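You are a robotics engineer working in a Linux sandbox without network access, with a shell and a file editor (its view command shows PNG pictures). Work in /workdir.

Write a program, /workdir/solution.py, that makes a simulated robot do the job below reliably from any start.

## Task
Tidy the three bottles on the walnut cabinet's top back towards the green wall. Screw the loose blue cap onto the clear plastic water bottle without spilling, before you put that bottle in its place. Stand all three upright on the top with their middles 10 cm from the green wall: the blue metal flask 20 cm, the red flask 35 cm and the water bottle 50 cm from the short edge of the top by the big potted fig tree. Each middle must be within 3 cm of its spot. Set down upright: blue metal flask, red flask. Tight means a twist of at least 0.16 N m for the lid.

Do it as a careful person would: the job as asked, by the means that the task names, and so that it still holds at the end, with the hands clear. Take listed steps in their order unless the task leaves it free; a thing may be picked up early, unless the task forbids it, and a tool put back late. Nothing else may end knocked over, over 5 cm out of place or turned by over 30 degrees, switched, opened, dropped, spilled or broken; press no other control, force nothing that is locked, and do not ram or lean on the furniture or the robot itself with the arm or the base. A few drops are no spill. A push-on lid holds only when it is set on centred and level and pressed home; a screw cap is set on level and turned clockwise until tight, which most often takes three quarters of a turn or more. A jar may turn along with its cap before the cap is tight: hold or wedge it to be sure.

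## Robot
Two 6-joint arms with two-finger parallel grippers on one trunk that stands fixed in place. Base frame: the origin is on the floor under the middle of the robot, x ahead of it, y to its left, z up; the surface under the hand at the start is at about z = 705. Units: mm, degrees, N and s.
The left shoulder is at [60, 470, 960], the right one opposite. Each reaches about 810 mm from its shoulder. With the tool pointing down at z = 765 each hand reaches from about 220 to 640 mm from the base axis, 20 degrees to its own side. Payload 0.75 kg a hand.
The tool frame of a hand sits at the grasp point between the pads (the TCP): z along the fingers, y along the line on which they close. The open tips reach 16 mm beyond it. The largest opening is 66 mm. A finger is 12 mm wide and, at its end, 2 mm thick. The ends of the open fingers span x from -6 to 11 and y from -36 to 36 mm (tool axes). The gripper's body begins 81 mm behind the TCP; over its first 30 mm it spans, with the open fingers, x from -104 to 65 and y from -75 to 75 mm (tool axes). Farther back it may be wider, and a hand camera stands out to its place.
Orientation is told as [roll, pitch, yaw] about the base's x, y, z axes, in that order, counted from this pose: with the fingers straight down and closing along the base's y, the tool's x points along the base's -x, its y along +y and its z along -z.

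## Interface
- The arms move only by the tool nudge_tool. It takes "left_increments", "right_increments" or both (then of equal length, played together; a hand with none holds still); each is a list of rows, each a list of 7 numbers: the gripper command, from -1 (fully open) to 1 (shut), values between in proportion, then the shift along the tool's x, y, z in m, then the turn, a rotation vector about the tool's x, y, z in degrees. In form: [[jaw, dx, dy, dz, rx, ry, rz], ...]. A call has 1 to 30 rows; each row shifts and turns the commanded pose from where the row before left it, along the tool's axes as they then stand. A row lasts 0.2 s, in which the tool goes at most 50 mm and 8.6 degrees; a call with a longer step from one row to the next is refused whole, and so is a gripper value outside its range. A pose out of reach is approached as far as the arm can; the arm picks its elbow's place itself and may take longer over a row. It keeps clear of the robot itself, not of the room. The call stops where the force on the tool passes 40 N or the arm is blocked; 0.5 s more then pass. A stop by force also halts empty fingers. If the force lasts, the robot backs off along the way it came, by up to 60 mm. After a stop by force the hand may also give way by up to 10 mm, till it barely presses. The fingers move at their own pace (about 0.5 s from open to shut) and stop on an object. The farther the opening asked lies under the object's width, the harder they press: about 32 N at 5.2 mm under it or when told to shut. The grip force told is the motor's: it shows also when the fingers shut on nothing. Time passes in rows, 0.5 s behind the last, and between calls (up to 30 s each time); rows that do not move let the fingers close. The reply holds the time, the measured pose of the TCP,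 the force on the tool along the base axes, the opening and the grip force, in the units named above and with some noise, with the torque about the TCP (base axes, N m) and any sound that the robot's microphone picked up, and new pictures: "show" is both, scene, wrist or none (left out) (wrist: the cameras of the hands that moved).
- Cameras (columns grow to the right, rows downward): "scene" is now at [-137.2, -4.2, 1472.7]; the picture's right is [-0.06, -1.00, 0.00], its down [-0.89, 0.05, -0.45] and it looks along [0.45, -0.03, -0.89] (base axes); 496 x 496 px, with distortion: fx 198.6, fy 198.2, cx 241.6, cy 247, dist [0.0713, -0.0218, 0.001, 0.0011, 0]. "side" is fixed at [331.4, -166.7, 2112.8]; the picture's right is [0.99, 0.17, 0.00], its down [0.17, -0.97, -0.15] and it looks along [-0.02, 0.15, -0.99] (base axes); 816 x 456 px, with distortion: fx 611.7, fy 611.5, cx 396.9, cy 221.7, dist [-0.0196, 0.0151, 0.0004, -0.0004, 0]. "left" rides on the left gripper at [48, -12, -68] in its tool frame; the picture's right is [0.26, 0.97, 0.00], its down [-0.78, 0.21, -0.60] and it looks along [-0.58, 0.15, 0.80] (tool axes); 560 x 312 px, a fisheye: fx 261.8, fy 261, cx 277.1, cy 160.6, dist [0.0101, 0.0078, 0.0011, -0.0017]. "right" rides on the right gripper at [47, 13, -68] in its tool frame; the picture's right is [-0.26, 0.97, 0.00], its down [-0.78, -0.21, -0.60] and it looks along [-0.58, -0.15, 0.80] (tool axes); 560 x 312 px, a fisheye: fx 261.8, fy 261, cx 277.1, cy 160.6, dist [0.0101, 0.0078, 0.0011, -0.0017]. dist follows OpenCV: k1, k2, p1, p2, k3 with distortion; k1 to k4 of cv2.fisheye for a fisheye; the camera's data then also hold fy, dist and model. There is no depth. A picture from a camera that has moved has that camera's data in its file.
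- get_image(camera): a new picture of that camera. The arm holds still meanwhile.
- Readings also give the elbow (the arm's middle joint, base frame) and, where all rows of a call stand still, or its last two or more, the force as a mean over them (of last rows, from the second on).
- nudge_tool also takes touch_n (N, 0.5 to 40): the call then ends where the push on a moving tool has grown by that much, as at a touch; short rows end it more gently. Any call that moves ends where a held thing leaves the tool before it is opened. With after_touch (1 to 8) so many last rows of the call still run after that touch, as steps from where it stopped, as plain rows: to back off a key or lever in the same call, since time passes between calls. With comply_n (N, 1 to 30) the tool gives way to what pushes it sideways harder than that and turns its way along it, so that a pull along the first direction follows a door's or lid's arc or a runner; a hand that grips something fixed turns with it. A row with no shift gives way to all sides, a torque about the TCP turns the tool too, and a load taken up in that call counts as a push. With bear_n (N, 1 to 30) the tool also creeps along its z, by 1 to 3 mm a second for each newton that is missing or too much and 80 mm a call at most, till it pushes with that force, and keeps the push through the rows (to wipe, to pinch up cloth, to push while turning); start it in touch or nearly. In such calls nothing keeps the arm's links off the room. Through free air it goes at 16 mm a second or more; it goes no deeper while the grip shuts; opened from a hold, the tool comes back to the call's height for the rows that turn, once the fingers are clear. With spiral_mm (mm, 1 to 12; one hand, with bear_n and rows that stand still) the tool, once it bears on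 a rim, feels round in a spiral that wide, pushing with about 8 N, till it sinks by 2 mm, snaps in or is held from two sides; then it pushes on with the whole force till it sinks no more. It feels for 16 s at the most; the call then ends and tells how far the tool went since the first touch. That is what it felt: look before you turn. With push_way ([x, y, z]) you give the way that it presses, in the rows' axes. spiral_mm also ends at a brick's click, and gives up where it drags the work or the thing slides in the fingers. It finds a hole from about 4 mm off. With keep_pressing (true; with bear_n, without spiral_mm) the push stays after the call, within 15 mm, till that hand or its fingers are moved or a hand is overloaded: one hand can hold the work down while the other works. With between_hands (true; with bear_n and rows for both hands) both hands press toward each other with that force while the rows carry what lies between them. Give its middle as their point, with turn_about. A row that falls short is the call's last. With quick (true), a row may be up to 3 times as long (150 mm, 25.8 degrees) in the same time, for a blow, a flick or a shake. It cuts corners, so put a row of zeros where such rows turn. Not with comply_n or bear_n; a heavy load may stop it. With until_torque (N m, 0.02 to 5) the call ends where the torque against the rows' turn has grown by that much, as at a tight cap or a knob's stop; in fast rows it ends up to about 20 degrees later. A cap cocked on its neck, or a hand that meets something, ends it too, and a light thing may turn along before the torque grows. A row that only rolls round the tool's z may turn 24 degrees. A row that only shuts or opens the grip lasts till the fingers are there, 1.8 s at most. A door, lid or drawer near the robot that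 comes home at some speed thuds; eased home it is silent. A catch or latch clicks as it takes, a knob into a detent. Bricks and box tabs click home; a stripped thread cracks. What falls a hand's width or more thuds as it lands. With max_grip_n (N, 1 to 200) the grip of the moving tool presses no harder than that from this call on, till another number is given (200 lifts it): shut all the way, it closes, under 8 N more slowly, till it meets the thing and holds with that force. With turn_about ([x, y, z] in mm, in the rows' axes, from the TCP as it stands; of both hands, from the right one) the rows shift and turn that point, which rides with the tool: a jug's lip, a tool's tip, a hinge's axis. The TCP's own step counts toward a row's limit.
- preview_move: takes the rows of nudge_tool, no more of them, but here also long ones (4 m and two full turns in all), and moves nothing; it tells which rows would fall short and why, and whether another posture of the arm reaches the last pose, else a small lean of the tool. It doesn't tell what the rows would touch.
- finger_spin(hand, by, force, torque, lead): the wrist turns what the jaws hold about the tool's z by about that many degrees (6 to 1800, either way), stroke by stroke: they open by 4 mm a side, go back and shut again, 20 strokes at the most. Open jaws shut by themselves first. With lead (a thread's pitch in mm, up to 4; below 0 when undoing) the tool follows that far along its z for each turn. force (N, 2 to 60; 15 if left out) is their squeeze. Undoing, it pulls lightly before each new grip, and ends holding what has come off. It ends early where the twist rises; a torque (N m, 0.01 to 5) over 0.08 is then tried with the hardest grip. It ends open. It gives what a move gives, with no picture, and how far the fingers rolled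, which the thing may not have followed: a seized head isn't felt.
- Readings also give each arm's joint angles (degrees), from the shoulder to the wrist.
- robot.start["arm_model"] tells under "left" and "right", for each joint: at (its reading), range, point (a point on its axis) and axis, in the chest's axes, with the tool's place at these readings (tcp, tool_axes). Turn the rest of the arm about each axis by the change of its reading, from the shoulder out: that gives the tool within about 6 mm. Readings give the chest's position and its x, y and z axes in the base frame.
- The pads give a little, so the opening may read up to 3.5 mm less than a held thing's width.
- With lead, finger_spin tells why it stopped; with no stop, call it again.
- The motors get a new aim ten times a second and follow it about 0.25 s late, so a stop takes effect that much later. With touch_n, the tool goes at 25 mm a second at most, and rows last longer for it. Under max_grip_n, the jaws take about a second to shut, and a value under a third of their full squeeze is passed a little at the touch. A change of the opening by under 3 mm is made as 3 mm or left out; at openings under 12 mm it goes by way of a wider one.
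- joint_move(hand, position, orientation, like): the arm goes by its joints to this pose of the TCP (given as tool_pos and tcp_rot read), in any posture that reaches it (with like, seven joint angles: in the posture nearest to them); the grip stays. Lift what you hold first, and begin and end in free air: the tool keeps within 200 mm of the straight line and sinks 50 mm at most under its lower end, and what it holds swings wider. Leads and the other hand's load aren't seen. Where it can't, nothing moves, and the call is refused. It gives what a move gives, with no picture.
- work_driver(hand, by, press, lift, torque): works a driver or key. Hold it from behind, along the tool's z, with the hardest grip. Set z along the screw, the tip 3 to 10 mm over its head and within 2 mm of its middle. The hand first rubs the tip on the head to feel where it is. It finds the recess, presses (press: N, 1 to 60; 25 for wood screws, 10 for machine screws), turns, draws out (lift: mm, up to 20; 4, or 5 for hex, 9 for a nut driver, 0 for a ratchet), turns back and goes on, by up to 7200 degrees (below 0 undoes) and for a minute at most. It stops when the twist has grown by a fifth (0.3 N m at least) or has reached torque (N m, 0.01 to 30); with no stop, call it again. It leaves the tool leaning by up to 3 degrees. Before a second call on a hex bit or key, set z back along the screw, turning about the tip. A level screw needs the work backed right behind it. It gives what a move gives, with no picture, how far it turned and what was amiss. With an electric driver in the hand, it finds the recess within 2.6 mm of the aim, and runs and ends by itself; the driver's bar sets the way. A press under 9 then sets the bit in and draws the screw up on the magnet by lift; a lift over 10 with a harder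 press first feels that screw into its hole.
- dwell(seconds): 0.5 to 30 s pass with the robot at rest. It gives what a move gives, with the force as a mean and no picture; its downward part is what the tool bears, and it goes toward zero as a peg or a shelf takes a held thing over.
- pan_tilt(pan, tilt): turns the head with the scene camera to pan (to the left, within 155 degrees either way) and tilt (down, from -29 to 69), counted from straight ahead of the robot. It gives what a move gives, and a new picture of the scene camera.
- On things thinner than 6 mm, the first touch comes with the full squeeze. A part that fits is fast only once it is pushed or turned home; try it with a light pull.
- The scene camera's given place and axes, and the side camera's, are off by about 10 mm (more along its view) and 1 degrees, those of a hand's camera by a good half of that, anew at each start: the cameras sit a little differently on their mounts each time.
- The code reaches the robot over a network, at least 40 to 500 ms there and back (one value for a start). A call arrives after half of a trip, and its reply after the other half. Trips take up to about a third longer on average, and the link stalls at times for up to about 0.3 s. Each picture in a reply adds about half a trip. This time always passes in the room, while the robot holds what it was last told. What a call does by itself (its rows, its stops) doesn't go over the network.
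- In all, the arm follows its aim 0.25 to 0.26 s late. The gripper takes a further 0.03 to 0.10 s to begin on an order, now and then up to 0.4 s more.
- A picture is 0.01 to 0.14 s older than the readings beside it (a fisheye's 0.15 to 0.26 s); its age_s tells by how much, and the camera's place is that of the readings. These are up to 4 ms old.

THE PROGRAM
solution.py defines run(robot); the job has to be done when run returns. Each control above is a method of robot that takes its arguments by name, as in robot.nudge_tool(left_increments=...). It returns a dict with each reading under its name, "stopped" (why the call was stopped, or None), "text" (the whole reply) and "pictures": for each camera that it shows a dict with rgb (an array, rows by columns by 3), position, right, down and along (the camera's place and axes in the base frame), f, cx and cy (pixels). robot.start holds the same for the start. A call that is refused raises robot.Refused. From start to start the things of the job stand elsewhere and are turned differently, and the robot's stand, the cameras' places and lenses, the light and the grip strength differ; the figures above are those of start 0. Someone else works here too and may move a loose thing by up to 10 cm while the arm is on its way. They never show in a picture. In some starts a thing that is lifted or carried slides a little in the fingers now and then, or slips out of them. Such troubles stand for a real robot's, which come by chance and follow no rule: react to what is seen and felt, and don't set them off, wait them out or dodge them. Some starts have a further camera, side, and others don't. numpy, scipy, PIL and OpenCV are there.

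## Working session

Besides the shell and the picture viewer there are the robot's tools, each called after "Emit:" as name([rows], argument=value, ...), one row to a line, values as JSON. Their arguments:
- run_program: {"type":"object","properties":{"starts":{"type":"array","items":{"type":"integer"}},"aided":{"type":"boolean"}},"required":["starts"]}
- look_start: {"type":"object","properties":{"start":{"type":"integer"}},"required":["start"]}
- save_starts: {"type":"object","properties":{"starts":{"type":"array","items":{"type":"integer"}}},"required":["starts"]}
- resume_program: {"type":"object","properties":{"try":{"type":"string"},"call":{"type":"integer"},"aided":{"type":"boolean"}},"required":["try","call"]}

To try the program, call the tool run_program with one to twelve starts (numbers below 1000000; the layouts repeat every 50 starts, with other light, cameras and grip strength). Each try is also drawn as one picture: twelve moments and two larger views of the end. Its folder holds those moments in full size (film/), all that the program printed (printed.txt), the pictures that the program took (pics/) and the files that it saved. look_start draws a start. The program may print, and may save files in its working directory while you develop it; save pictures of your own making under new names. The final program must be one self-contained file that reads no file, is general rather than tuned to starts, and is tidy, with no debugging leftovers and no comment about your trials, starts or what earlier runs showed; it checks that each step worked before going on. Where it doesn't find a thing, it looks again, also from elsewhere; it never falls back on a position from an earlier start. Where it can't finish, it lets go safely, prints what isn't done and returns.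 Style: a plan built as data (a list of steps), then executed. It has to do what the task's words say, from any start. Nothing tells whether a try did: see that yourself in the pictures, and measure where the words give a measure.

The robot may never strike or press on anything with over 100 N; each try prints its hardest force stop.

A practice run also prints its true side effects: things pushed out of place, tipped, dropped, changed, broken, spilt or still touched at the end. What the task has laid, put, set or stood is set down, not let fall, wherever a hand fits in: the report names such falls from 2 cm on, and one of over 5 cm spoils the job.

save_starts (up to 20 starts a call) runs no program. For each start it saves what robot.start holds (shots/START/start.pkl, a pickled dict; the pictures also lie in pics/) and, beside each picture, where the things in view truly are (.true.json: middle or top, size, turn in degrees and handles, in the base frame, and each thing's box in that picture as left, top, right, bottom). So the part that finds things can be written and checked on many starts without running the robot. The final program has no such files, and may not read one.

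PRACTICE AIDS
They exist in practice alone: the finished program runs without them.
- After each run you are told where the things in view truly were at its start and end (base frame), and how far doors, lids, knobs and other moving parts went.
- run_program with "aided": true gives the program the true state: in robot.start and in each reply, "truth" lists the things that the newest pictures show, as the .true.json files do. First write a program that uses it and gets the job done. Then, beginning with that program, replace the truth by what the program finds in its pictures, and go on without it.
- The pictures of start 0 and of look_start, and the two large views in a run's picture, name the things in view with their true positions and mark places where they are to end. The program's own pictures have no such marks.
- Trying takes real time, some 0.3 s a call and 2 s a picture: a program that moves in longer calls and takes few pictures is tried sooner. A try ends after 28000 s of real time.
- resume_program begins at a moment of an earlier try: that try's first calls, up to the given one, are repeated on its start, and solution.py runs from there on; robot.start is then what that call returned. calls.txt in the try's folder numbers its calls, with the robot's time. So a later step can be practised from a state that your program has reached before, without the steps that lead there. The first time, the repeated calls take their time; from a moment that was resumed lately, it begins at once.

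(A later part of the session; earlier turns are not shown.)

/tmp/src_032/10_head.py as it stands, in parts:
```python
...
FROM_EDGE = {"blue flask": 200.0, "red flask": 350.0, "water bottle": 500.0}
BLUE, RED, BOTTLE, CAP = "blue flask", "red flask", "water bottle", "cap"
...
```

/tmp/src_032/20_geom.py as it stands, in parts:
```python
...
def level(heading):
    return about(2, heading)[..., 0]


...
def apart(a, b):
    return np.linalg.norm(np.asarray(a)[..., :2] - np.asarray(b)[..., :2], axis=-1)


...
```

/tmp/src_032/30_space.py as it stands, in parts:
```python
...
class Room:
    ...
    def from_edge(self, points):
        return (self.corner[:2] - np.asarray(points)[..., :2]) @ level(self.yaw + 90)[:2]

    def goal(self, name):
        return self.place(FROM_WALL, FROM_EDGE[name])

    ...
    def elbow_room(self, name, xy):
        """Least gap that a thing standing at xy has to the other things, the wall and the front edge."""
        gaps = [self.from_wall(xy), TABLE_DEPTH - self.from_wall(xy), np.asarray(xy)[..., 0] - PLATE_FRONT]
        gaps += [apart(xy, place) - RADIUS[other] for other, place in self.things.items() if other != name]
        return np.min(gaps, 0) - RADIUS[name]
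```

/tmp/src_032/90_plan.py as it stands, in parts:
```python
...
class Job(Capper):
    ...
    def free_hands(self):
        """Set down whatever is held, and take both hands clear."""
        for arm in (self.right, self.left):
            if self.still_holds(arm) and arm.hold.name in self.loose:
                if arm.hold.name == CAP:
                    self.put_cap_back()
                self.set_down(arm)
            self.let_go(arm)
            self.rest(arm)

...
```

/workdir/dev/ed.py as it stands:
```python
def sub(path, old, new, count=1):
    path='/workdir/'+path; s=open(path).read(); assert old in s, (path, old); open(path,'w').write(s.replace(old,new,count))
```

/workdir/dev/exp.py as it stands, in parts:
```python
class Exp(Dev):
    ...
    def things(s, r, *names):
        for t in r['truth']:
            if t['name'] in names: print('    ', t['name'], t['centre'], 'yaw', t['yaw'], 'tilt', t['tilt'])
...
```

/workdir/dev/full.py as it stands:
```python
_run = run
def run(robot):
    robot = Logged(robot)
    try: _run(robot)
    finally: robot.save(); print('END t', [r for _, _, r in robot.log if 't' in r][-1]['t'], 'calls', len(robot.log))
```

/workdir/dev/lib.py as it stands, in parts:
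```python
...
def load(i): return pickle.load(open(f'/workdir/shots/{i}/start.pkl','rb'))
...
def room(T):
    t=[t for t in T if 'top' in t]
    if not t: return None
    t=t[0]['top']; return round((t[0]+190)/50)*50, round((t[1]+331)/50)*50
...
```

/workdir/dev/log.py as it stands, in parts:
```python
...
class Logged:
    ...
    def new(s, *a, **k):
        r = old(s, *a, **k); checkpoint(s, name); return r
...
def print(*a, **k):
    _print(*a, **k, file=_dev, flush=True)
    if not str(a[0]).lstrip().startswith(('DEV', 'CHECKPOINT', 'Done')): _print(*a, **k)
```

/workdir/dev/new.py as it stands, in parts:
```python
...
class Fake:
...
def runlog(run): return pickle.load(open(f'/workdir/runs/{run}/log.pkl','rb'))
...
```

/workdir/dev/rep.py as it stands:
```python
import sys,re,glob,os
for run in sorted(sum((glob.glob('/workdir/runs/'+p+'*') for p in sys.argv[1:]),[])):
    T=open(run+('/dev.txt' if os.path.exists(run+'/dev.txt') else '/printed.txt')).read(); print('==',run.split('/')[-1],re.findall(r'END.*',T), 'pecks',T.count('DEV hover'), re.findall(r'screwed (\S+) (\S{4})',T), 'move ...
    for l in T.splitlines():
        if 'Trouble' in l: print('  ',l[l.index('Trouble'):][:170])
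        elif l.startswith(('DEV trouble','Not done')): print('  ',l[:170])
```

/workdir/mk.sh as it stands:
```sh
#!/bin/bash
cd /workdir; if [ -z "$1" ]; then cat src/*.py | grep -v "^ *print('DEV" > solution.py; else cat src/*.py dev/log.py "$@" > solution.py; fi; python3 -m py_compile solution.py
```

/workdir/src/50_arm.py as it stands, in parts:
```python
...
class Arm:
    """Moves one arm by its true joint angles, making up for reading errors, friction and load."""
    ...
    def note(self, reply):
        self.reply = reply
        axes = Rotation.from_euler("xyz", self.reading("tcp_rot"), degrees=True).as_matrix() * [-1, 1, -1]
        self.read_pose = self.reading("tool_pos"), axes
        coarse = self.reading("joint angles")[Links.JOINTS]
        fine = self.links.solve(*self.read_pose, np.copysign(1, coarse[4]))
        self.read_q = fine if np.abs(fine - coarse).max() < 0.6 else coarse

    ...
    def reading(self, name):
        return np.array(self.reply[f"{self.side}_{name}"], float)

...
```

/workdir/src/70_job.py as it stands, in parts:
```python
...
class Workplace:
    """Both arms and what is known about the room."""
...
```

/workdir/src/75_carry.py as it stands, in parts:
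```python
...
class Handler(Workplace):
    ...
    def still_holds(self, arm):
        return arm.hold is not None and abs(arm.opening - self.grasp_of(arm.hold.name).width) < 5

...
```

Emit:
run_program(starts=[15,23,25,26,27,28,29,30])

```text
start 15: the program ran to its end; ended at 576 s after 326 calls; force stops 0; side effects: none; picture: runs/033_start15/film.png
truly, at the start (base frame, mm): vacuum flask middle [385.0, 224.0, 806.0], turned -134.0 degrees; narrow walnut top top [410.0, -31.0, 705.0], turned -90.0 degrees; vacuum flask middle [274.0, 45.0, 806.0], turned 21.0 degrees; water bottle middle [326.0, -62.0, 811.0], turned 127.0 degrees; flask cap middle [274.0, 45.0, 906.0], turned 21.0 degrees; flask cap middle [385.0, 224.0, 906.0], turned -134.0 degrees; lid middle [300.0, -176.0, 711.0], turned -90.0 degrees
truly, at the end (base frame, mm): vacuum flask middle [501.0, 92.0, 806.0], turned -165.0 degrees; narrow walnut top top [410.0, -31.0, 705.0], turned -90.0 degrees; vacuum flask middle [505.0, -50.0, 806.0], turned 14.0 degrees; water bottle middle [499.0, -199.0, 811.0], turned 88.0 degrees; lid middle [499.0, -199.0, 915.0], turned -108.0 degrees; dark cloth middle [404.0, -603.0, 721.0], its own corners [[384.0, -583.0, 706.0], [333.0, -640.0, 721.0], [461.0, -710.0, 706.0], [463.0, -563.0, 706.0]], 37% lying open
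END t 575.8 calls 327

start 23: the program ran to its end; ended at 637 s after 369 calls; force stops 0; side effects: none; picture: runs/033_start23/film.png
truly, at the start (base frame, mm): vacuum flask middle [290.0, 359.0, 806.0], turned 119.0 degrees; narrow walnut top top [410.0, 119.0, 705.0], turned -90.0 degrees; vacuum flask middle [315.0, 125.0, 806.0], turned -3.0 degrees; water bottle middle [273.0, 31.0, 811.0], turned -14.0 degrees; flask cap middle [290.0, 359.0, 906.0], turned 119.0 degrees; flask cap middle [315.0, 125.0, 906.0], turned -3.0 degrees; lid middle [300.0, -68.0, 711.0], turned -90.0 degrees
truly, at the end (base frame, mm): vacuum flask middle [504.0, 248.0, 806.0], turned 117.0 degrees; narrow walnut top top [410.0, 119.0, 705.0], turned -90.0 degrees; vacuum flask middle [503.0, 99.0, 806.0], turned 35.0 degrees; water bottle middle [501.0, -48.0, 811.0], turned -39.0 degrees; flask cap middle [504.0, 248.0, 906.0], turned 117.0 degrees; dark cloth middle [404.0, -453.0, 721.0], its own corners [[384.0, -433.0, 706.0], [333.0, -490.0, 721.0], [461.0, -560.0, 706.0], [463.0, -413.0, 706.0]], 37% lying open; pothos in a red pot middle [362.0, -711.0, 884.0], turned -90.0 degrees
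END t 636.5 calls 370

start 25: the program ran to its end; ended at 648 s after 367 calls; force stops 0; side effects: none; picture: runs/033_start25/film.png
truly, at the start (base frame, mm): vacuum flask middle [335.0, 221.0, 806.0], turned 48.0 degrees; narrow walnut top top [460.0, 19.0, 705.0], turned -90.0 degrees; vacuum flask middle [329.0, -12.0, 806.0], turned 28.0 degrees; water bottle middle [437.0, -62.0, 811.0], turned 124.0 degrees; flask cap middle [335.0, 221.0, 906.0], turned 48.0 degrees; flask cap middle [329.0, -12.0, 906.0], turned 28.0 degrees; lid middle [303.0, -230.0, 711.0], turned -90.0 degrees
truly, at the end (base frame, mm): vacuum flask middle [554.0, 139.0, 806.0], turned 28.0 degrees; narrow walnut top top [460.0, 19.0, 705.0], turned -90.0 degrees; vacuum flask middle [554.0, 3.0, 806.0], turned 92.0 degrees; water bottle middle [554.0, -145.0, 811.0], turned 109.0 degrees; dark cloth middle [454.0, -553.0, 721.0], its own corners [[434.0, -533.0, 706.0], [383.0, -590.0, 721.0], [511.0, -660.0, 706.0], [513.0, -513.0, 706.0]], 37% lying open
END t 648.2 calls 368

start 26: the program ran to its end; ended at 592 s after 343 calls; force stops 0; side effects: none; picture: runs/033_start26/film.png
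truly, at the start (base frame, mm): vacuum flask middle [313.0, 238.0, 806.0], turned 86.0 degrees; narrow walnut top top [410.0, 18.0, 705.0], turned -90.0 degrees; vacuum flask middle [371.0, 38.0, 806.0], turned -5.0 degrees; water bottle middle [372.0, -62.0, 811.0], turned 134.0 degrees; flask cap middle [371.0, 38.0, 906.0], turned -5.0 degrees; flask cap middle [313.0, 238.0, 906.0], turned 86.0 degrees; lid middle [300.0, -147.0, 711.0], turned -90.0 degrees
truly, at the end (base frame, mm): vacuum flask middle [510.0, 143.0, 806.0], turned 92.0 degrees; narrow walnut top top [410.0, 18.0, 705.0], turned -90.0 degrees; vacuum flask middle [505.0, 8.0, 806.0], turned -18.0 degrees; water bottle middle [501.0, -151.0, 811.0], turned 109.0 degrees; dark cloth middle [404.0, -553.0, 721.0], its own corners [[383.0, -533.0, 706.0], [333.0, -590.0, 721.0], [461.0, -660.0, 706.0], [463.0, -513.0, 706.0]], 37% lying open; flask cap middle [510.0, 143.0, 906.0], turned 92.0 degrees; lid middle [501.0, -151.0, 915.0], turned -118.0 degrees
END t 591.5 calls 344

start 27: the program ran to its end; ended at 586 s after 374 calls; force stops 0; side effects: none; picture: runs/033_start27/film.png
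truly, at the start (base frame, mm): vacuum flask middle [388.0, 107.0, 806.0], turned 159.0 degrees; narrow walnut top top [410.0, 18.0, 705.0], turned -90.0 degrees; vacuum flask middle [349.0, 2.0, 806.0], turned -44.0 degrees; water bottle middle [381.0, -153.0, 811.0], turned -131.0 degrees; flask cap middle [388.0, 107.0, 906.0], turned 159.0 degrees; flask cap middle [349.0, 2.0, 906.0], turned -44.0 degrees; lid middle [345.0, -230.0, 711.0], turned -90.0 degrees
truly, at the end (base frame, mm): vacuum flask middle [500.0, 146.0, 806.0], turned 108.0 degrees; narrow walnut top top [410.0, 18.0, 705.0], turned -90.0 degrees; vacuum flask middle [513.0, 6.0, 806.0], turned -43.0 degrees; water bottle middle [502.0, -150.0, 811.0], turned -139.0 degrees; lid middle [502.0, -150.0, 915.0], turned -142.0 degrees; dark cloth middle [404.0, -553.0, 721.0], its own corners [[383.0, -533.0, 706.0], [333.0, -590.0, 721.0], [461.0, -660.0, 706.0], [463.0, -513.0, 706.0]], 37% lying open; flask cap middle [500.0, 146.0, 906.0], turned 108.0 degrees
END t 585.7 calls 375

start 28: the program ran to its end; ended at 579 s after 329 calls; force stops 0; side effects: none; picture: runs/033_start28/film.png
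truly, at the start (base frame, mm): vacuum flask middle [308.0, 258.0, 806.0], turned -64.0 degrees; narrow walnut top top [410.0, 18.0, 705.0], turned -90.0 degrees; vacuum flask middle [255.0, 27.0, 806.0], turned -43.0 degrees; water bottle middle [304.0, -120.0, 811.0], turned 62.0 degrees; flask cap middle [308.0, 258.0, 906.0], turned -64.0 degrees; flask cap middle [255.0, 27.0, 906.0], turned -43.0 degrees; lid middle [300.0, -272.0, 711.0], turned -90.0 degrees
truly, at the end (base frame, mm): vacuum flask middle [504.0, 145.0, 806.0], turned -58.0 degrees; narrow walnut top top [410.0, 18.0, 705.0], turned -90.0 degrees; vacuum flask middle [505.0, 2.0, 806.0], turned -33.0 degrees; water bottle middle [498.0, -157.0, 811.0], turned 42.0 degrees; lid middle [498.0, -157.0, 915.0], turned 146.0 degrees; dark cloth middle [404.0, -553.0, 721.0], its own corners [[383.0, -533.0, 706.0], [333.0, -590.0, 721.0], [461.0, -660.0, 706.0], [463.0, -513.0, 706.0]], 37% lying open; flask cap middle [504.0, 145.0, 906.0], turned -58.0 degrees
END t 579.0 calls 330

start 29: the program ran to its end; ended at 635 s after 385 calls; force stops 0; side effects: none; picture: runs/033_start29/film.png
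truly, at the start (base frame, mm): vacuum flask middle [297.0, 130.0, 806.0], turned -147.0 degrees; narrow walnut top top [410.0, 18.0, 705.0], turned -90.0 degrees; vacuum flask middle [342.0, -52.0, 806.0], turned -132.0 degrees; water bottle middle [367.0, -179.0, 811.0], turned -138.0 degrees; flask cap middle [297.0, 130.0, 906.0], turned -147.0 degrees; flask cap middle [342.0, -52.0, 906.0], turned -132.0 degrees; lid middle [300.0, -277.0, 711.0], turned -90.0 degrees
truly, at the end (base frame, mm): vacuum flask middle [508.0, 146.0, 806.0], turned -127.0 degrees; narrow walnut top top [410.0, 18.0, 705.0], turned -90.0 degrees; vacuum flask middle [506.0, 5.0, 806.0], turned -120.0 degrees; water bottle middle [501.0, -149.0, 811.0], turned -152.0 degrees; lid middle [501.0, -149.0, 915.0], turned 166.0 degrees; flask cap middle [508.0, 146.0, 906.0], turned -127.0 degrees; dark cloth middle [404.0, -553.0, 721.0], its own corners [[383.0, -533.0, 706.0], [333.0, -590.0, 721.0], [461.0, -660.0, 706.0], [463.0, -513.0, 706.0]], 37% lying open
Trouble: the red flask is not in the right hand.
END t 635.0 calls 386

start 30: the program ran to its end; ended at 623 s after 388 calls; force stops 0; side effects: none; picture: runs/033_start30/film.png
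truly, at the start (base frame, mm): vacuum flask middle [368.0, 88.0, 806.0], turned 174.0 degrees; narrow walnut top top [410.0, 18.0, 705.0], turned -90.0 degrees; vacuum flask middle [324.0, -81.0, 806.0], turned -167.0 degrees; water bottle middle [278.0, -178.0, 811.0], turned -18.0 degrees; flask cap middle [368.0, 88.0, 906.0], turned 174.0 degrees; flask cap middle [324.0, -81.0, 906.0], turned -167.0 degrees; lid middle [300.0, -274.0, 711.0], turned -90.0 degrees
truly, at the end (base frame, mm): vacuum flask middle [505.0, 150.0, 806.0], turned -168.0 degrees; narrow walnut top top [410.0, 18.0, 705.0], turned -90.0 degrees; vacuum flask middle [502.0, 1.0, 806.0], turned -146.0 degrees; water bottle middle [503.0, -152.0, 811.0], turned -36.0 degrees; flask cap middle [505.0, 150.0, 906.0], turned -168.0 degrees; dark cloth middle [404.0, -553.0, 721.0], its own corners [[383.0, -533.0, 706.0], [333.0, -590.0, 721.0], [461.0, -660.0, 706.0], [463.0, -513.0, 706.0]], 37% lying open; lid middle [503.0, -152.0, 915.0], turned -177.0 degrees
END t 623.3 calls 389
```

```bash
cd /workdir; python3 dev/rep.py 033; cat /tmp/plansim.txt | cut -c1-200; grep -B14 -A8 "Trouble" runs/033_start29/dev.txt | cut -c1-220
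```

```text
== 033_start15 ['END t 575.8 calls 327'] pecks 1 [('295.0', '0.52')] moves 4
== 033_start23 ['END t 636.5 calls 370'] pecks 1 [('275.0', '0.46')] moves 5
== 033_start25 ['END t 648.2 calls 368'] pecks 1 [('280.0', '0.48')] moves 5
== 033_start26 ['END t 591.5 calls 344'] pecks 1 [('280.0', '0.44')] moves 5
== 033_start27 ['END t 585.7 calls 375'] pecks 1 [('275.0', '0.42')] moves 5
== 033_start28 ['END t 579.0 calls 330'] pecks 1 [('275.0', '0.52')] moves 4
== 033_start29 ['END t 635.0 calls 386'] pecks 1 [('280.0', '0.52')] moves 6
   Trouble: the red flask is not in the right hand.
   DEV trouble at #293 4 ['attempt', 'stand', 'move', 'check_hold']
== 033_start30 ['END t 623.3 calls 389'] pecks 1 [('265.0', '0.39')] moves 6
0 4s red>[320, 270](l58) bottle>[420, -110](r90) CAP h-50 g49 c34 blue(l58) red(l58) bottle(r62)
1 3s red>[380, 170](l58) bottle>[340, -50](r75) CAP h-69 g36 c29 blue(l58) red(l58) bottle(r62)
2 5s cap>[300, -280](r62) bottle>[400, -100](r75) CAP h-47 g39 c39 blue(l58) red(l58) bottle(r62)
3 5s cap>[300, -220](r90) bottle>[360, -60](r90) CAP h-60 g35 c40 blue(l58) red(l58) bottle(r62)
4 1s red>[450, 80](l58) CAP h-74 g36 c35 blue(l58) red(r44) bottle(r62)
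5 6s cap>[320, -230](r75) red>[380, 130](l58) CAP h-61 g40 c29 blue(l58) red(l58) bottle(r62)
6 6s cap>[300, -260](r62) bottle>[420, -140](r75) CAP h-43 g47 c33 blue(l58) red(l58) bottle(r62)
7 2s red>[450, 90](l58) bottle>[350, -50](r75) CAP h-64 g38 c29 blue(l58) red(l50) bottle(r62)
8 2s bottle>[420, -140](r90) CAP h-79 g41 c39 blue(l58) red(l58) bottle(r62)
9 5s cap>[480, -240](r75) bottle>[400, -100](r75) CAP h-91 g31 c37 blue(l58) red(l58) bottle(r62)
10 1s red>[450, 40](l58) CAP h-72 g37 c20 blue(l58) red(r44) bottle(r62)
11 3s cap>[350, -230](r62) CAP h-40 g15 c30 blue(l50) red(l50) bottle(r62)
12 5s cap>[320, -210](r62) red>[440, 90](l58) CAP h-56 g41 c29 blue(l58) red(l58) bottle(r62)
13 1s red>[450, 70](l58) CAP h-61 g41 c33 blue(l58) red(l50) bottle(r62)
14 3s cap>[350, -300](r62) CAP h-46 g24 c33 blue(l58) red(r44) bottle(r62)
15 6s cap>[320, -190](r90) red>[460, 10](l58) CAP h-79 g39 c31 blue(l58) red(r58) bottle(r62)
16 6s cap>[290, -290](r62) bottle>[410, -170](r90) CAP h-41 g38 c29 blue(l58) red(l58) bottle(r62)
17 5s cap>[340, -200](r90) bottle>[360, -60](r62) CAP h-60 g40 c34 blue(l58) red(l58) bottle(r62)
18 5s cap>[300, -280](r75) bottle>[360, -120](r75) CAP h-63 g39 c39 blue(l58) red(r50) bottle(r62)
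19 1s red>[470, 40](l58) CAP h-64 g40 c16 blue(l58) red(r44) bottle(r62)
20 4s cap>[390, -270](r75) bottle>[350, -130](r90) CAP h-60 g27 c38 blue(l58) red(l50) bottle(r62)
21 5s cap>[340, -160](r75) red>[440, 140](l58) CAP h-96 g42 c31 blue(l58) red(l58) bottle(r62)
22 6s cap>[300, -300](r62) bottle>[380, -180](r90) CAP h-47 g24 c28 blue(l58) red(r58) bottle(r62)
23 5s cap>[480, -280](r75) bottle>[340, -180](r75) CAP h-66 g31 c39 blue(l58) red(l58) bottle(r62)
24 13s bottle>[420, -180](r75) cap>[300, -280](r75) CAP h-53 g39 c30 blue(l58) red(l58) bottle(r62)
25 2s red>[450, 100](l58) bottle>[430, -120](r75) CAP h-57 g43 c35 blue(l58) red(l44) bottle(r62)
26 6s cap>[320, -300](r62) bottle>[400, -180](r90) CAP h-50 g40 c29 blue(l58) red(r58) bottle(r62)
27 6s cap>[320, -280](r62) red>[320, 220](l58) CAP h-62 g53 c33 blue(l58) red(l58) bottle(r62)
28 2s bottle>[420, -120](r90) CAP h-74 g41 c38 blue(l58) red(l58) bottle(r62)
29 2s red>[420, 40](l58) CAP h-56 g28 c12 blue(l58) red(r58) bottle(r62)
30 7s red>[500, -80](r58) bottle>[400, -140](r90) CAP h-48 g41 c38 blue(l58) red(r58) bottle(r62)
31 2s bottle>[440, -130](r75) CAP h-41 g40 c27 blue(l58) red(l58) bottle(r62)
32 8s bottle>[400, -170](r90) cap>[300, -290](r62) CAP h-42 g26 c30 blue(l58) red(l58) bottle(r62)
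33 5s cap>[340, -160](r75) red>[440, 140](l58) CAP h-102 g32 c34 blue(l58) red(l58) bottle(r62)
34 2s red>[450, 40](l58) bottle>[350, -60](r90) CAP h-57 g24 c35 blue(l58) red(l44) bottle(r62)
35 4s cap>[350, -260](r62) CAP h-65 g20 c31 blue(l58) red(r44) bottle(r62)
36 4s cap>[370, -250](r90) bottle>[410, -110](r75) CAP h-42 g40 c33 blue(l58) red(l50) bottle(r62)
37 3s red>[380, 160](l58) bottle>[360, -60](r90) CAP h-60 g40 c27 blue(l58) red(l58) bottle(r62)
38 5s cap>[300, -230](r75) CAP h-40 g15 c28 blue(l58) red(l58) bottle(r62)
39 3s red>[460, -10](l58) bottle>[340, -50](r90) CAP h-69 g32 c29 blue(l58) red(l58) bottle(r62)
CHECKPOINT 263 survey t 443.3
DEV plan red flask right pitch 58 headings 55 47 gap 35 via [463.3  19.4] to [500.    0.4]
DEV glance blue flask 0.82 0.77 9; DEV glance red flask 0.98 0.98 12; DEV glance water bottle 1.4 1.4 4; DEV measure red flask [0.5] 100 103; DEV sight #270 red flask [417.7  49.2 704.5]
DEV measure red flask [0.21] 41 41; DEV sight #278 red flask [417.2  48.6 704.6]
DEV   down [429.6  65.9 946.3] [-0.9  0.7 -0.7] [-2.3 -3.5 -1.1]
DEV   down [429.5  65.8 936.6] [ 0.8 -0.7 -0.6] [-5.3 -7.8 -1.3]
DEV   down [429.4  65.7 926.9] [1.2 0.2 1.3] [11.3 13.7  3.1]
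DEV   down [429.2  65.6 917.2] [-0.9 -0.4 -1.1] [-3.4 -5.1 -1.9]
DEV   down [429.1  65.4 907.5] [-0.2  0.7  0.3] [-2.1 -2.  -0.5]
DEV   down [429.   65.3 897.8] [-0.1 -0.4 -1.4] [-4.9 -6.8 -2.6]
DEV   down [425.8  60.6 888.8] [-0.  -1.3 -6. ] [-4.9 -6.4 -5.1]
DEV   down [422.6  56.3 881.3] [-1.   1.4 -1. ] [-1.  -1.7 -3.9]
DEV grip 61.2 [-1.1  1.  -0.9]
DEV mark #287 0.4; DEV lifted [1.3 1.8 7.7] 57.6
Trouble: the red flask is not in the right hand.
DEV trouble at #293 4 ['attempt', 'stand', 'move', 'check_hold']
DEV survey {'blue flask': ([508.0, 141.0], 1.38), 'red flask': ([425.0, 51.0], 1.69), 'water bottle': ([401.0, -138.0], 3.9)}

CHECKPOINT 300 survey t 504.9
DEV plan red flask right pitch 58 headings 55 47 gap 35 via [458.6  24.5] to [500.    0.4]
DEV glance blue flask 0.81 0.8 9; DEV glance red flask 0.97 1.0 11; DEV glance water bottle 1.39 1.38 4; DEV measure red flask [0.53] 99 102; DEV sight #307 red flask [424.7  51.9 704.5]
DEV measure red flask [0.25] 42 43; DEV sight #317 red flask [424.2  50.9 704.5]
DEV   down [436.   68.  945.2] [0.7 1.2 5.2] [5.3 6.5 2.5]
```

View /workdir/runs/033_start29/film.png

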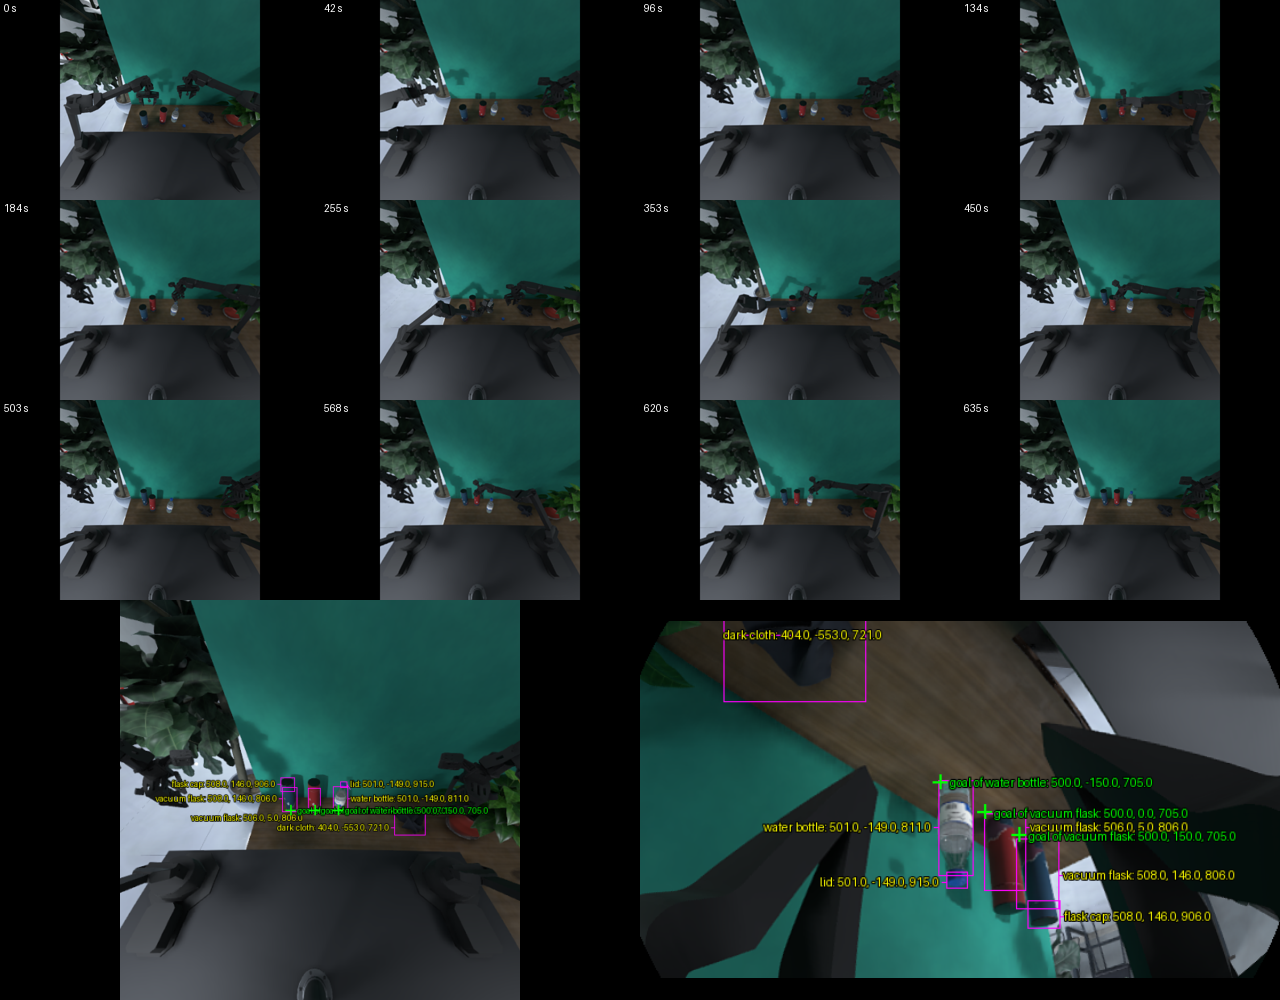

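```bash
cd /workdir; cat > /tmp/a.py <<'E'
exec(open('/workdir/dev/new.py').read())
np.set_printoptions(precision=1,suppress=True,linewidth=200)
L=runlog('033_start29'); SS=pickle.load(open('/workdir/runs/033_start29/states.pkl','rb')); S=SS[max(SS)]
a=Arm(Fake(L[0][2]),'right'); a.offsets=S['arms'][1]['offsets']
for n in list(range(277,298))+list(range(318,345)):
    r=L[n][2]
    if 'right_tool_pos' not in r: continue
    a.note(r); print(n,r['t'],a.tcp,a.opening,r['right_finger_force'],a.reading('force'),a.q,len(L[n][1].get('right_increments',[])),[l for l in r['text'].split('\n') if not l.startswith(('left_', 'right_', 'chest', 'head', 't:')) and 'joints allow' not in l][:2])
E
python3 /tmp/a.py | cut -c1-250
```

```text
277 465.8 [429.8  66.1 956. ] 66.0 0.0 [ 0.8 -1.2 -0.2] [55.5 42.  51.4 -0.5 54.3  0.4] 1 []
278 467.6 [428.7  66.7 945.7] 66.0 0.0 [-2.3 -3.5 -1.1] [55.6 42.4 52.5 -0.2 53.1  0.5] 5 []
279 469.2 [430.3  65.1 936. ] 66.0 0.1 [-5.3 -7.8 -1.3] [55.4 42.7 53.9 -0.5 51.6  0.4] 5 []
280 470.9 [430.6  65.9 928.2] 66.0 0.0 [11.3 13.7  3.1] [55.4 42.9 55.2 -0.4 49.7  0.8] 5 []
281 472.7 [428.3  65.1 916.1] 66.0 0.1 [-3.4 -5.1 -1.9] [55.6 43.2 56.8 -0.4 48.3  1. ] 6 []
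282 474.4 [428.9  66.1 907.7] 66.0 0.1 [-2.1 -2.  -0.5] [55.6 43.8 57.3 -0.4 47.   1.1] 5 []
283 476.2 [428.9  64.9 896.3] 66.0 0.1 [-4.9 -6.8 -2.6] [55.5 44.2 58.7 -0.3 45.3  1. ] 6 []
284 477.8 [425.8  59.3 882.8] 66.0 0.1 [-4.9 -6.4 -5.1] [55.5 43.7 62.2 -0.6 42.6  1.1] 5 []
285 479.3 [421.6  57.7 880.2] 66.0 0.1 [-1.  -1.7 -3.9] [55.6 42.7 64.8 -0.2 40.4  1.1] 4 []
286 480.9 [421.6  57.3 880.3] 61.2 29.7 [ 5.   6.8 -0.3] [55.6 42.8 64.7 -0.4 40.7  1.3] 4 []
287 481.8 [421.6  57.3 880.3] 61.2 30.2 [4.9 7.7 0.4] [55.6 42.8 64.7 -0.4 40.7  1.3] 1 []
288 484.6 [422.9  62.3 903.5] 57.6 29.6 [ 7.  10.8 -1.2] [55.8 41.5 63.1 -0.5 41.8  1.2] 7 []
289 486.3 [422.9  61.2 903.4] 57.6 29.8 [ 3.8  4.5 -2.3] [55.8 41.4 63.1 -0.6 42.2  1.1] 5 []
290 488.2 [421.5  59.9 903.2] 57.6 29.9 [5.7 8.4 1.8] [55.8 41.2 63.4 -0.6 42.6  1.2] 5 []
291 489.8 [421.9  60.4 903.2] 57.6 29.9 [-4.1 -6.4 -3.3] [55.8 41.1 63.6 -0.8 42.   1.3] 5 []
292 491.4 [421.4  59.7 903.2] 57.6 29.9 [2.6 4.3 1.4] [55.9 41.  63.8 -0.8 42.   1.5] 5 []
293 493.1 [421.8  59.4 903.1] 57.6 29.2 [-1.1 -0.1  1. ] [55.7 41.3 63.2 -0.5 42.8  1.3] 5 []
294 494.7 [422.2  59.1 903.1] 66.0 0.0 [-1.  -4.3 -0.1] [55.8 41.3 63.2 -0.9 42.9  1.5] 4 []
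295 496.9 [423.1  58.4 927.1] 66.0 0.0 [ 3.4  5.3 -0.7] [55.8 40.1 60.5 -1.1 46.9  1.7] 7 []
296 498.5 [421.   59.4 956.8] 66.0 0.1 [-2.5 -3.4 -4.4] [55.9 38.7 57.4 -0.8 51.1  1.3] 5 []
297 503.0 [ 236.8 -428.9 1096.9] 66.0 0.0 [-3.1  1.6 -1.6] [  4.2 -38.9 117.    8.1  93.8 -55.4] 19 []
318 533.8 [436.8  68.9 934.1] 66.0 0.0 [13.3 17.1  3.4] [54.9 44.6 50.8  0.5 52.6 -1. ] 6 []
319 535.4 [436.8  67.6 925.4] 66.0 0.0 [ 9.6 11.   1.4] [54.9 44.6 52.4  0.2 51.1 -0.4] 5 []
320 537.0 [435.7  66.3 915. ] 66.0 0.1 [11.7 14.4  1.9] [55.  44.5 54.6  0.1 49.  -0.3] 5 []
321 538.7 [435.6  67.3 910.5] 66.0 0.0 [-13.1 -18.4  -4.9] [55.  45.  54.5  0.2 48.7 -0.7] 5 []
322 540.5 [436.2  68.8 896. ] 66.0 0.0 [11.5 15.7  1.6] [55.  45.9 55.9  0.3 46.1 -0.8] 6 []
323 542.2 [432.3  63.4 887.2] 66.0 0.0 [-7.  -8.6 -3.4] [55.  44.9 59.2  0.3 44.1 -0.8] 5 []
324 543.8 [430.3  59.4 881.5] 66.0 0.1 [ 8.9 11.3  1.2] [55.  44.1 62.   0.1 41.8 -0.5] 5 []
325 545.5 [430.1  59.2 881.6] 61.1 30.2 [-2.4 -2.2 -0.2] [55.  44.1 62.   0.2 41.9 -0.7] 4 []
326 546.3 [430.   59.1 881.6] 61.1 30.4 [-2.3 -2.   0. ] [55.  44.  62.1  0.2 41.9 -0.7] 1 []
327 548.4 [432.6  63.1 901.4] 61.1 30.1 [ 2.6  3.1 -4.8] [54.9 43.1 60.4  0.7 43.1 -0.9] 7 []
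328 550.1 [431.8  60.1 899.6] 61.1 30.3 [ 3.7  3.6 -2.8] [54.9 43.1 60.4  0.3 44.1 -0.7] 5 []
329 550.9 [432.2  60.2 899.9] 61.1 30.0 [ 1.2  0.2 -3.2] [54.9 43.1 60.4  0.2 43.9 -0.8] 1 []
330 552.6 [450.8  46.6 898. ] 61.1 29.8 [ 6.   8.4 -2.1] [52.8 43.3 60.3  0.5 44.  -1. ] 5 []
331 553.5 [450.9  46.6 898.1] 61.1 29.7 [ 6.4  8.3 -2.6] [52.8 43.3 60.3  0.5 44.  -1. ] 1 []
332 555.2 [468.5  34.8 899. ] 61.1 29.3 [ 0.5  0.6 -2.7] [51.  43.7 59.3  0.1 44.8 -0.2] 5 []
333 556.0 [468.5  34.8 899.2] 61.1 30.3 [-0.6 -0.3 -4. ] [51.  43.7 59.3 -0.  44.8 -0. ] 1 []
334 558.0 [489.2  20.  898.1] 61.1 30.1 [ 5.5  4.6 -2.8] [48.8 44.1 58.8  0.1 44.7 -0.1] 6 []
335 558.8 [489.2  20.  898.2] 61.1 30.2 [ 5.4  5.6 -2.8] [48.8 44.1 58.8  0.1 44.7 -0.1] 1 []
336 560.5 [507.    6.6 896.9] 61.1 29.8 [-1.2 -0.6 -3.5] [46.8 45.1 56.9  0.1 46.1 -0.4] 5 []
337 562.0 [508.1   7.7 898.4] 61.1 30.3 [12.6 11.6 -0.9] [46.8 45.  57.2  0.2 45.3 -0.4] 4 []
338 562.8 [508.    7.7 898.3] 61.1 30.5 [12.1 11.5 -0.5] [46.8 45.  57.2  0.2 45.3 -0.4] 1 []
339 565.1 [508.1   8.3 881.3] 61.1 30.3 [ 3.1  2.9 -3.3] [46.8 45.9 58.8  0.3 42.4 -0.7] 8 []
340 566.8 [509.4   9.4 881.7] 61.1 29.7 [-0.4 -2.  -2.5] [46.8 46.  58.9  0.2 41.7 -0.7] 5 []
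341 568.2 [509.2   9.3 881.7] 61.1 30.0 [15.2 13.5  2.8] [46.8 46.  58.9  0.2 41.8 -0.6] 4 []
342 569.9 [508.3   9.1 880.5] 66.0 0.1 [10.   9.4  1.9] [46.9 45.9 59.2  0.1 41.7 -0.6] 4 []
343 571.9 [507.8   8.3 904.9] 66.0 0.1 [ 3.8  2.9 -1.3] [46.9 44.3 57.4 -0.1 45.2 -0.2] 7 []
344 573.8 [508.8  10.2 957.3] 66.0 0.1 [8.8 8.4 2.1] [46.9 42.9 49.9  0.3 53.9 -0.6] 6 []
```

```bash
cd /workdir; python3 - <<'E'
exec(open('dev/ed.py').read())
sub('src/90_plan.py','if self.still_holds(arm) and arm.hold.name in self.loose:','if arm.hold and arm.shut and arm.opening > 8 and arm.hold.name in self.loose:')
E
cat > /tmp/snd.py <<'E'
import pickle,glob,re,collections
for run in sorted(glob.glob('/workdir/runs/03[023]*')):
    L=pickle.load(open(run+'/log.pkl','rb')); C=[]
    for n,(nm,k,r) in enumerate(L):
        for l in r.get('text','').split('\n'):
            if not l.startswith(('left_', 'right_', 'chest', 'head', 't:')) and 'joints allow' not in l and l.strip(): C.append(re.sub(r'[-\d.]+','#',l)[:110])
    print(run[-11:],dict(collections.Counter(C)))
E
python3 /tmp/snd.py | cut -c1-600 | head -40
```

```text
030_start10 {'taken': 31, "left hand out of reach, approached as far as the arm can: row # (row #: the arm can't take that pose from this": 2}
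030_start11 {'taken': 17}
030_start12 {'taken': 17}
030_start13 {'taken': 17}
/030_start8 {'taken': 15}
/030_start9 {'taken': 19}
032_start14 {'taken': 15}
032_start15 {'taken': 16, 'stops so far: #, the hardest at # N': 107, 'stopped in row # (left hand): the force on the tool passed its limit at # N (the readings are from after the s': 2}
032_start17 {'taken': 17}
032_start18 {'taken': 17}
032_start19 {'taken': 31}
032_start20 {'taken': 19}
032_start21 {'taken': 19}
032_start22 {'taken': 23}
033_start15 {'taken': 15}
033_start23 {'taken': 17}
033_start25 {'taken': 17}
033_start26 {'taken': 17}
033_start27 {'taken': 17}
033_start28 {'taken': 15}
033_start29 {'taken': 19}
033_start30 {'taken': 19}
```

```bash
cd /workdir; cat > dev/moved.py <<'E'
_survey = Workplace.survey
_rng = np.random.default_rng(); _state = dict(last=False, n=0)
def survey(self):
    _survey(self)
    if _state['last'] or _state['n'] >= 5: _state['last'] = False; return
    if CAP in self.loose: name = [CAP, BOTTLE, RED, CAP, BOTTLE][_rng.integers(5)]
    else:
        off = [n for n in FROM_EDGE if apart(self.room.things[n], self.room.goal(n)) > 15]
        if not off: return
        name = off[0] if _rng.random() < .6 else off[_rng.integers(len(off))]
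    for _ in range(200):
        xy = self.room.things[name] + _rng.uniform(30, 100) * level(_rng.uniform(0, 360))[:2]
        if self.room.elbow_room(name, xy) > 20 and self.room.from_edge(xy) > 60:
            print('FAKE move', name, 'believed', xy, 'truly', self.room.things[name]); self.room.things[name] = xy; _state.update(last=True, n=_state['n'] + 1); return
Workplace.survey = survey
E
./mk.sh dev/moved.py dev/full.py
```

```text
(no output)
```

Emit:
run_program(starts=[31,32,33,34])

```text
start 31: the program ran to its end; ended at 707 s after 389 calls; force stops 0; side effects: none; picture: runs/034_start31/film.png
truly, at the start (base frame, mm): vacuum flask middle [260.0, 248.0, 806.0], turned 24.0 degrees; vacuum flask middle [387.0, 83.0, 806.0], turned 167.0 degrees; water bottle middle [373.0, -14.0, 811.0], turned -123.0 degrees; flask cap middle [387.0, 83.0, 906.0], turned 167.0 degrees; flask cap middle [260.0, 248.0, 906.0], turned 24.0 degrees; lid middle [300.0, -228.0, 711.0], turned -90.0 degrees
truly, at the end (base frame, mm): vacuum flask middle [507.0, 199.0, 806.0], turned 47.0 degrees; narrow walnut top top [410.0, 68.0, 705.0], turned -90.0 degrees; vacuum flask middle [506.0, 48.0, 806.0], turned -163.0 degrees; water bottle middle [503.0, -94.0, 811.0], turned -144.0 degrees; flask cap middle [507.0, 199.0, 906.0], turned 47.0 degrees; dark cloth middle [404.0, -503.0, 721.0], its own corners [[383.0, -483.0, 706.0], [333.0, -540.0, 721.0], [461.0, -610.0, 706.0], [463.0, -463.0, 706.0]], 37% lying open
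FAKE move cap believed [ 271.3 -163.5] truly [ 301.  -227.1]
Trouble: the cap is not where it was.
FAKE move water bottle believed [ 435.2 -190.4] truly [ 422.4 -126.9]
Trouble: the water bottle is not where it was.
FAKE move blue flask believed [285.2 303.7] truly [261.7 250.5]
Trouble: the blue flask is not where it was.
FAKE move red flask believed [350.7 108.5] truly [386.6  87.7]
Trouble: the red flask has slid in the left hand.
FAKE move water bottle believed [ 356.4 -158. ] truly [ 421.7 -126.9]
Trouble: the water bottle is not where it was.
END t 707.0 calls 390

start 32: the program ran to its end; ended at 699 s after 386 calls; force stops 0; side effects: none; picture: runs/034_start32/film.png
truly, at the start (base frame, mm): vacuum flask middle [290.0, 260.0, 806.0], turned -123.0 degrees; narrow walnut top top [410.0, 69.0, 705.0], turned -90.0 degrees; vacuum flask middle [311.0, 72.0, 806.0], turned -133.0 degrees; water bottle middle [302.0, -115.0, 811.0], turned -176.0 degrees; flask cap middle [311.0, 72.0, 906.0], turned -133.0 degrees; flask cap middle [290.0, 260.0, 906.0], turned -123.0 degrees; lid middle [252.0, -180.0, 711.0], turned -90.0 degrees
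truly, at the end (base frame, mm): vacuum flask middle [509.0, 194.0, 806.0], turned -106.0 degrees; narrow walnut top top [410.0, 69.0, 705.0], turned -90.0 degrees; vacuum flask middle [504.0, 45.0, 806.0], turned -97.0 degrees; water bottle middle [501.0, -100.0, 811.0], turned 169.0 degrees; flask cap middle [509.0, 194.0, 906.0], turned -106.0 degrees; dark cloth middle [404.0, -503.0, 721.0], its own corners [[384.0, -483.0, 706.0], [333.0, -540.0, 721.0], [461.0, -610.0, 706.0], [463.0, -463.0, 706.0]], 37% lying open
FAKE move red flask believed [289.9 138.9] truly [311.5  72.5]
Trouble: the red flask is not where it was.
FAKE move cap believed [ 258.  -122.5] truly [ 251.8 -179.5]
Trouble: the cap is not where it was.
FAKE move water bottle believed [442.5 -90.3] truly [ 402.4 -169.3]
Trouble: the water bottle is not where it was.
FAKE move blue flask believed [305.9 304.3] truly [292.4 260.7]
Trouble: the blue flask is not where it was.
FAKE move red flask believed [373.9  73.5] truly [313.  71.]
END t 698.7 calls 387

start 33: the program ran to its end; ended at 633 s after 387 calls; force stops 0; side effects: none; picture: runs/034_start33/film.png
truly, at the start (base frame, mm): vacuum flask middle [360.0, 326.0, 806.0], turned 87.0 degrees; narrow walnut top top [410.0, 119.0, 705.0], turned -90.0 degrees; vacuum flask middle [270.0, 85.0, 806.0], turned -104.0 degrees; water bottle middle [278.0, -32.0, 811.0], turned 86.0 degrees; flask cap middle [360.0, 326.0, 906.0], turned 87.0 degrees; flask cap middle [270.0, 85.0, 906.0], turned -104.0 degrees; lid middle [331.0, -130.0, 711.0], turned -90.0 degrees
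truly, at the end (base frame, mm): vacuum flask middle [511.0, 248.0, 806.0], turned 62.0 degrees; narrow walnut top top [410.0, 119.0, 705.0], turned -90.0 degrees; vacuum flask middle [504.0, 95.0, 806.0], turned -101.0 degrees; water bottle middle [503.0, -49.0, 811.0], turned 67.0 degrees; flask cap middle [511.0, 248.0, 906.0], turned 62.0 degrees; dark cloth middle [404.0, -453.0, 721.0], its own corners [[384.0, -433.0, 706.0], [333.0, -490.0, 721.0], [461.0, -560.0, 706.0], [463.0, -413.0, 706.0]], 37% lying open; pothos in a red pot middle [362.0, -711.0, 884.0], turned -90.0 degrees
FAKE move water bottle believed [319.   9.] truly [275.1 -23.8]
Trouble: the water bottle is not where it was.
FAKE move cap believed [ 330.5 -209.2] truly [ 354.3 -138.6]
Trouble: the cap is not where it was.
FAKE move water bottle believed [354.3 -12.8] truly [286.5 -22.3]
Trouble: the water bottle is not where it was.
FAKE move blue flask believed [402.5 248.7] truly [352.3 327. ]
Trouble: the blue flask is not where it was.
FAKE move red flask believed [474.   79.4] truly [436.2 144.1]
END t 632.5 calls 388

start 34: the program ran to its end; ended at 646 s after 379 calls; force stops 0; side effects: none; picture: runs/034_start34/film.png
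truly, at the start (base frame, mm): vacuum flask middle [323.0, 174.0, 806.0], turned 173.0 degrees; narrow walnut top top [460.0, 19.0, 705.0], turned -90.0 degrees; vacuum flask middle [416.0, 24.0, 806.0], turned 113.0 degrees; water bottle middle [392.0, -80.0, 811.0], turned 118.0 degrees; flask cap middle [323.0, 174.0, 906.0], turned 173.0 degrees; flask cap middle [416.0, 24.0, 906.0], turned 113.0 degrees; lid middle [350.0, -202.0, 711.0], turned -90.0 degrees
truly, at the end (base frame, mm): vacuum flask middle [554.0, 151.0, 806.0], turned -180.0 degrees; narrow walnut top top [460.0, 19.0, 705.0], turned -90.0 degrees; vacuum flask middle [560.0, 8.0, 806.0], turned 134.0 degrees; water bottle middle [548.0, -150.0, 811.0], turned 98.0 degrees
FAKE move water bottle believed [ 445.7 -136.3] truly [390.8 -84.3]
Trouble: the water bottle is not where it was.
FAKE move water bottle believed [ 366.3 -151.7] truly [389.3 -84.3]
Trouble: the water bottle is not where it was.
FAKE move cap believed [ 334.9 -241.4] truly [ 371.9 -222.5]
Trouble: the cap is not where it was.
FAKE move blue flask believed [333.  88.] truly [319.7 168.5]
Trouble: the blue flask is not where it was.
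FAKE move water bottle believed [ 412.4 -119.9] truly [393.3 -83.3]
END t 645.5 calls 380
```

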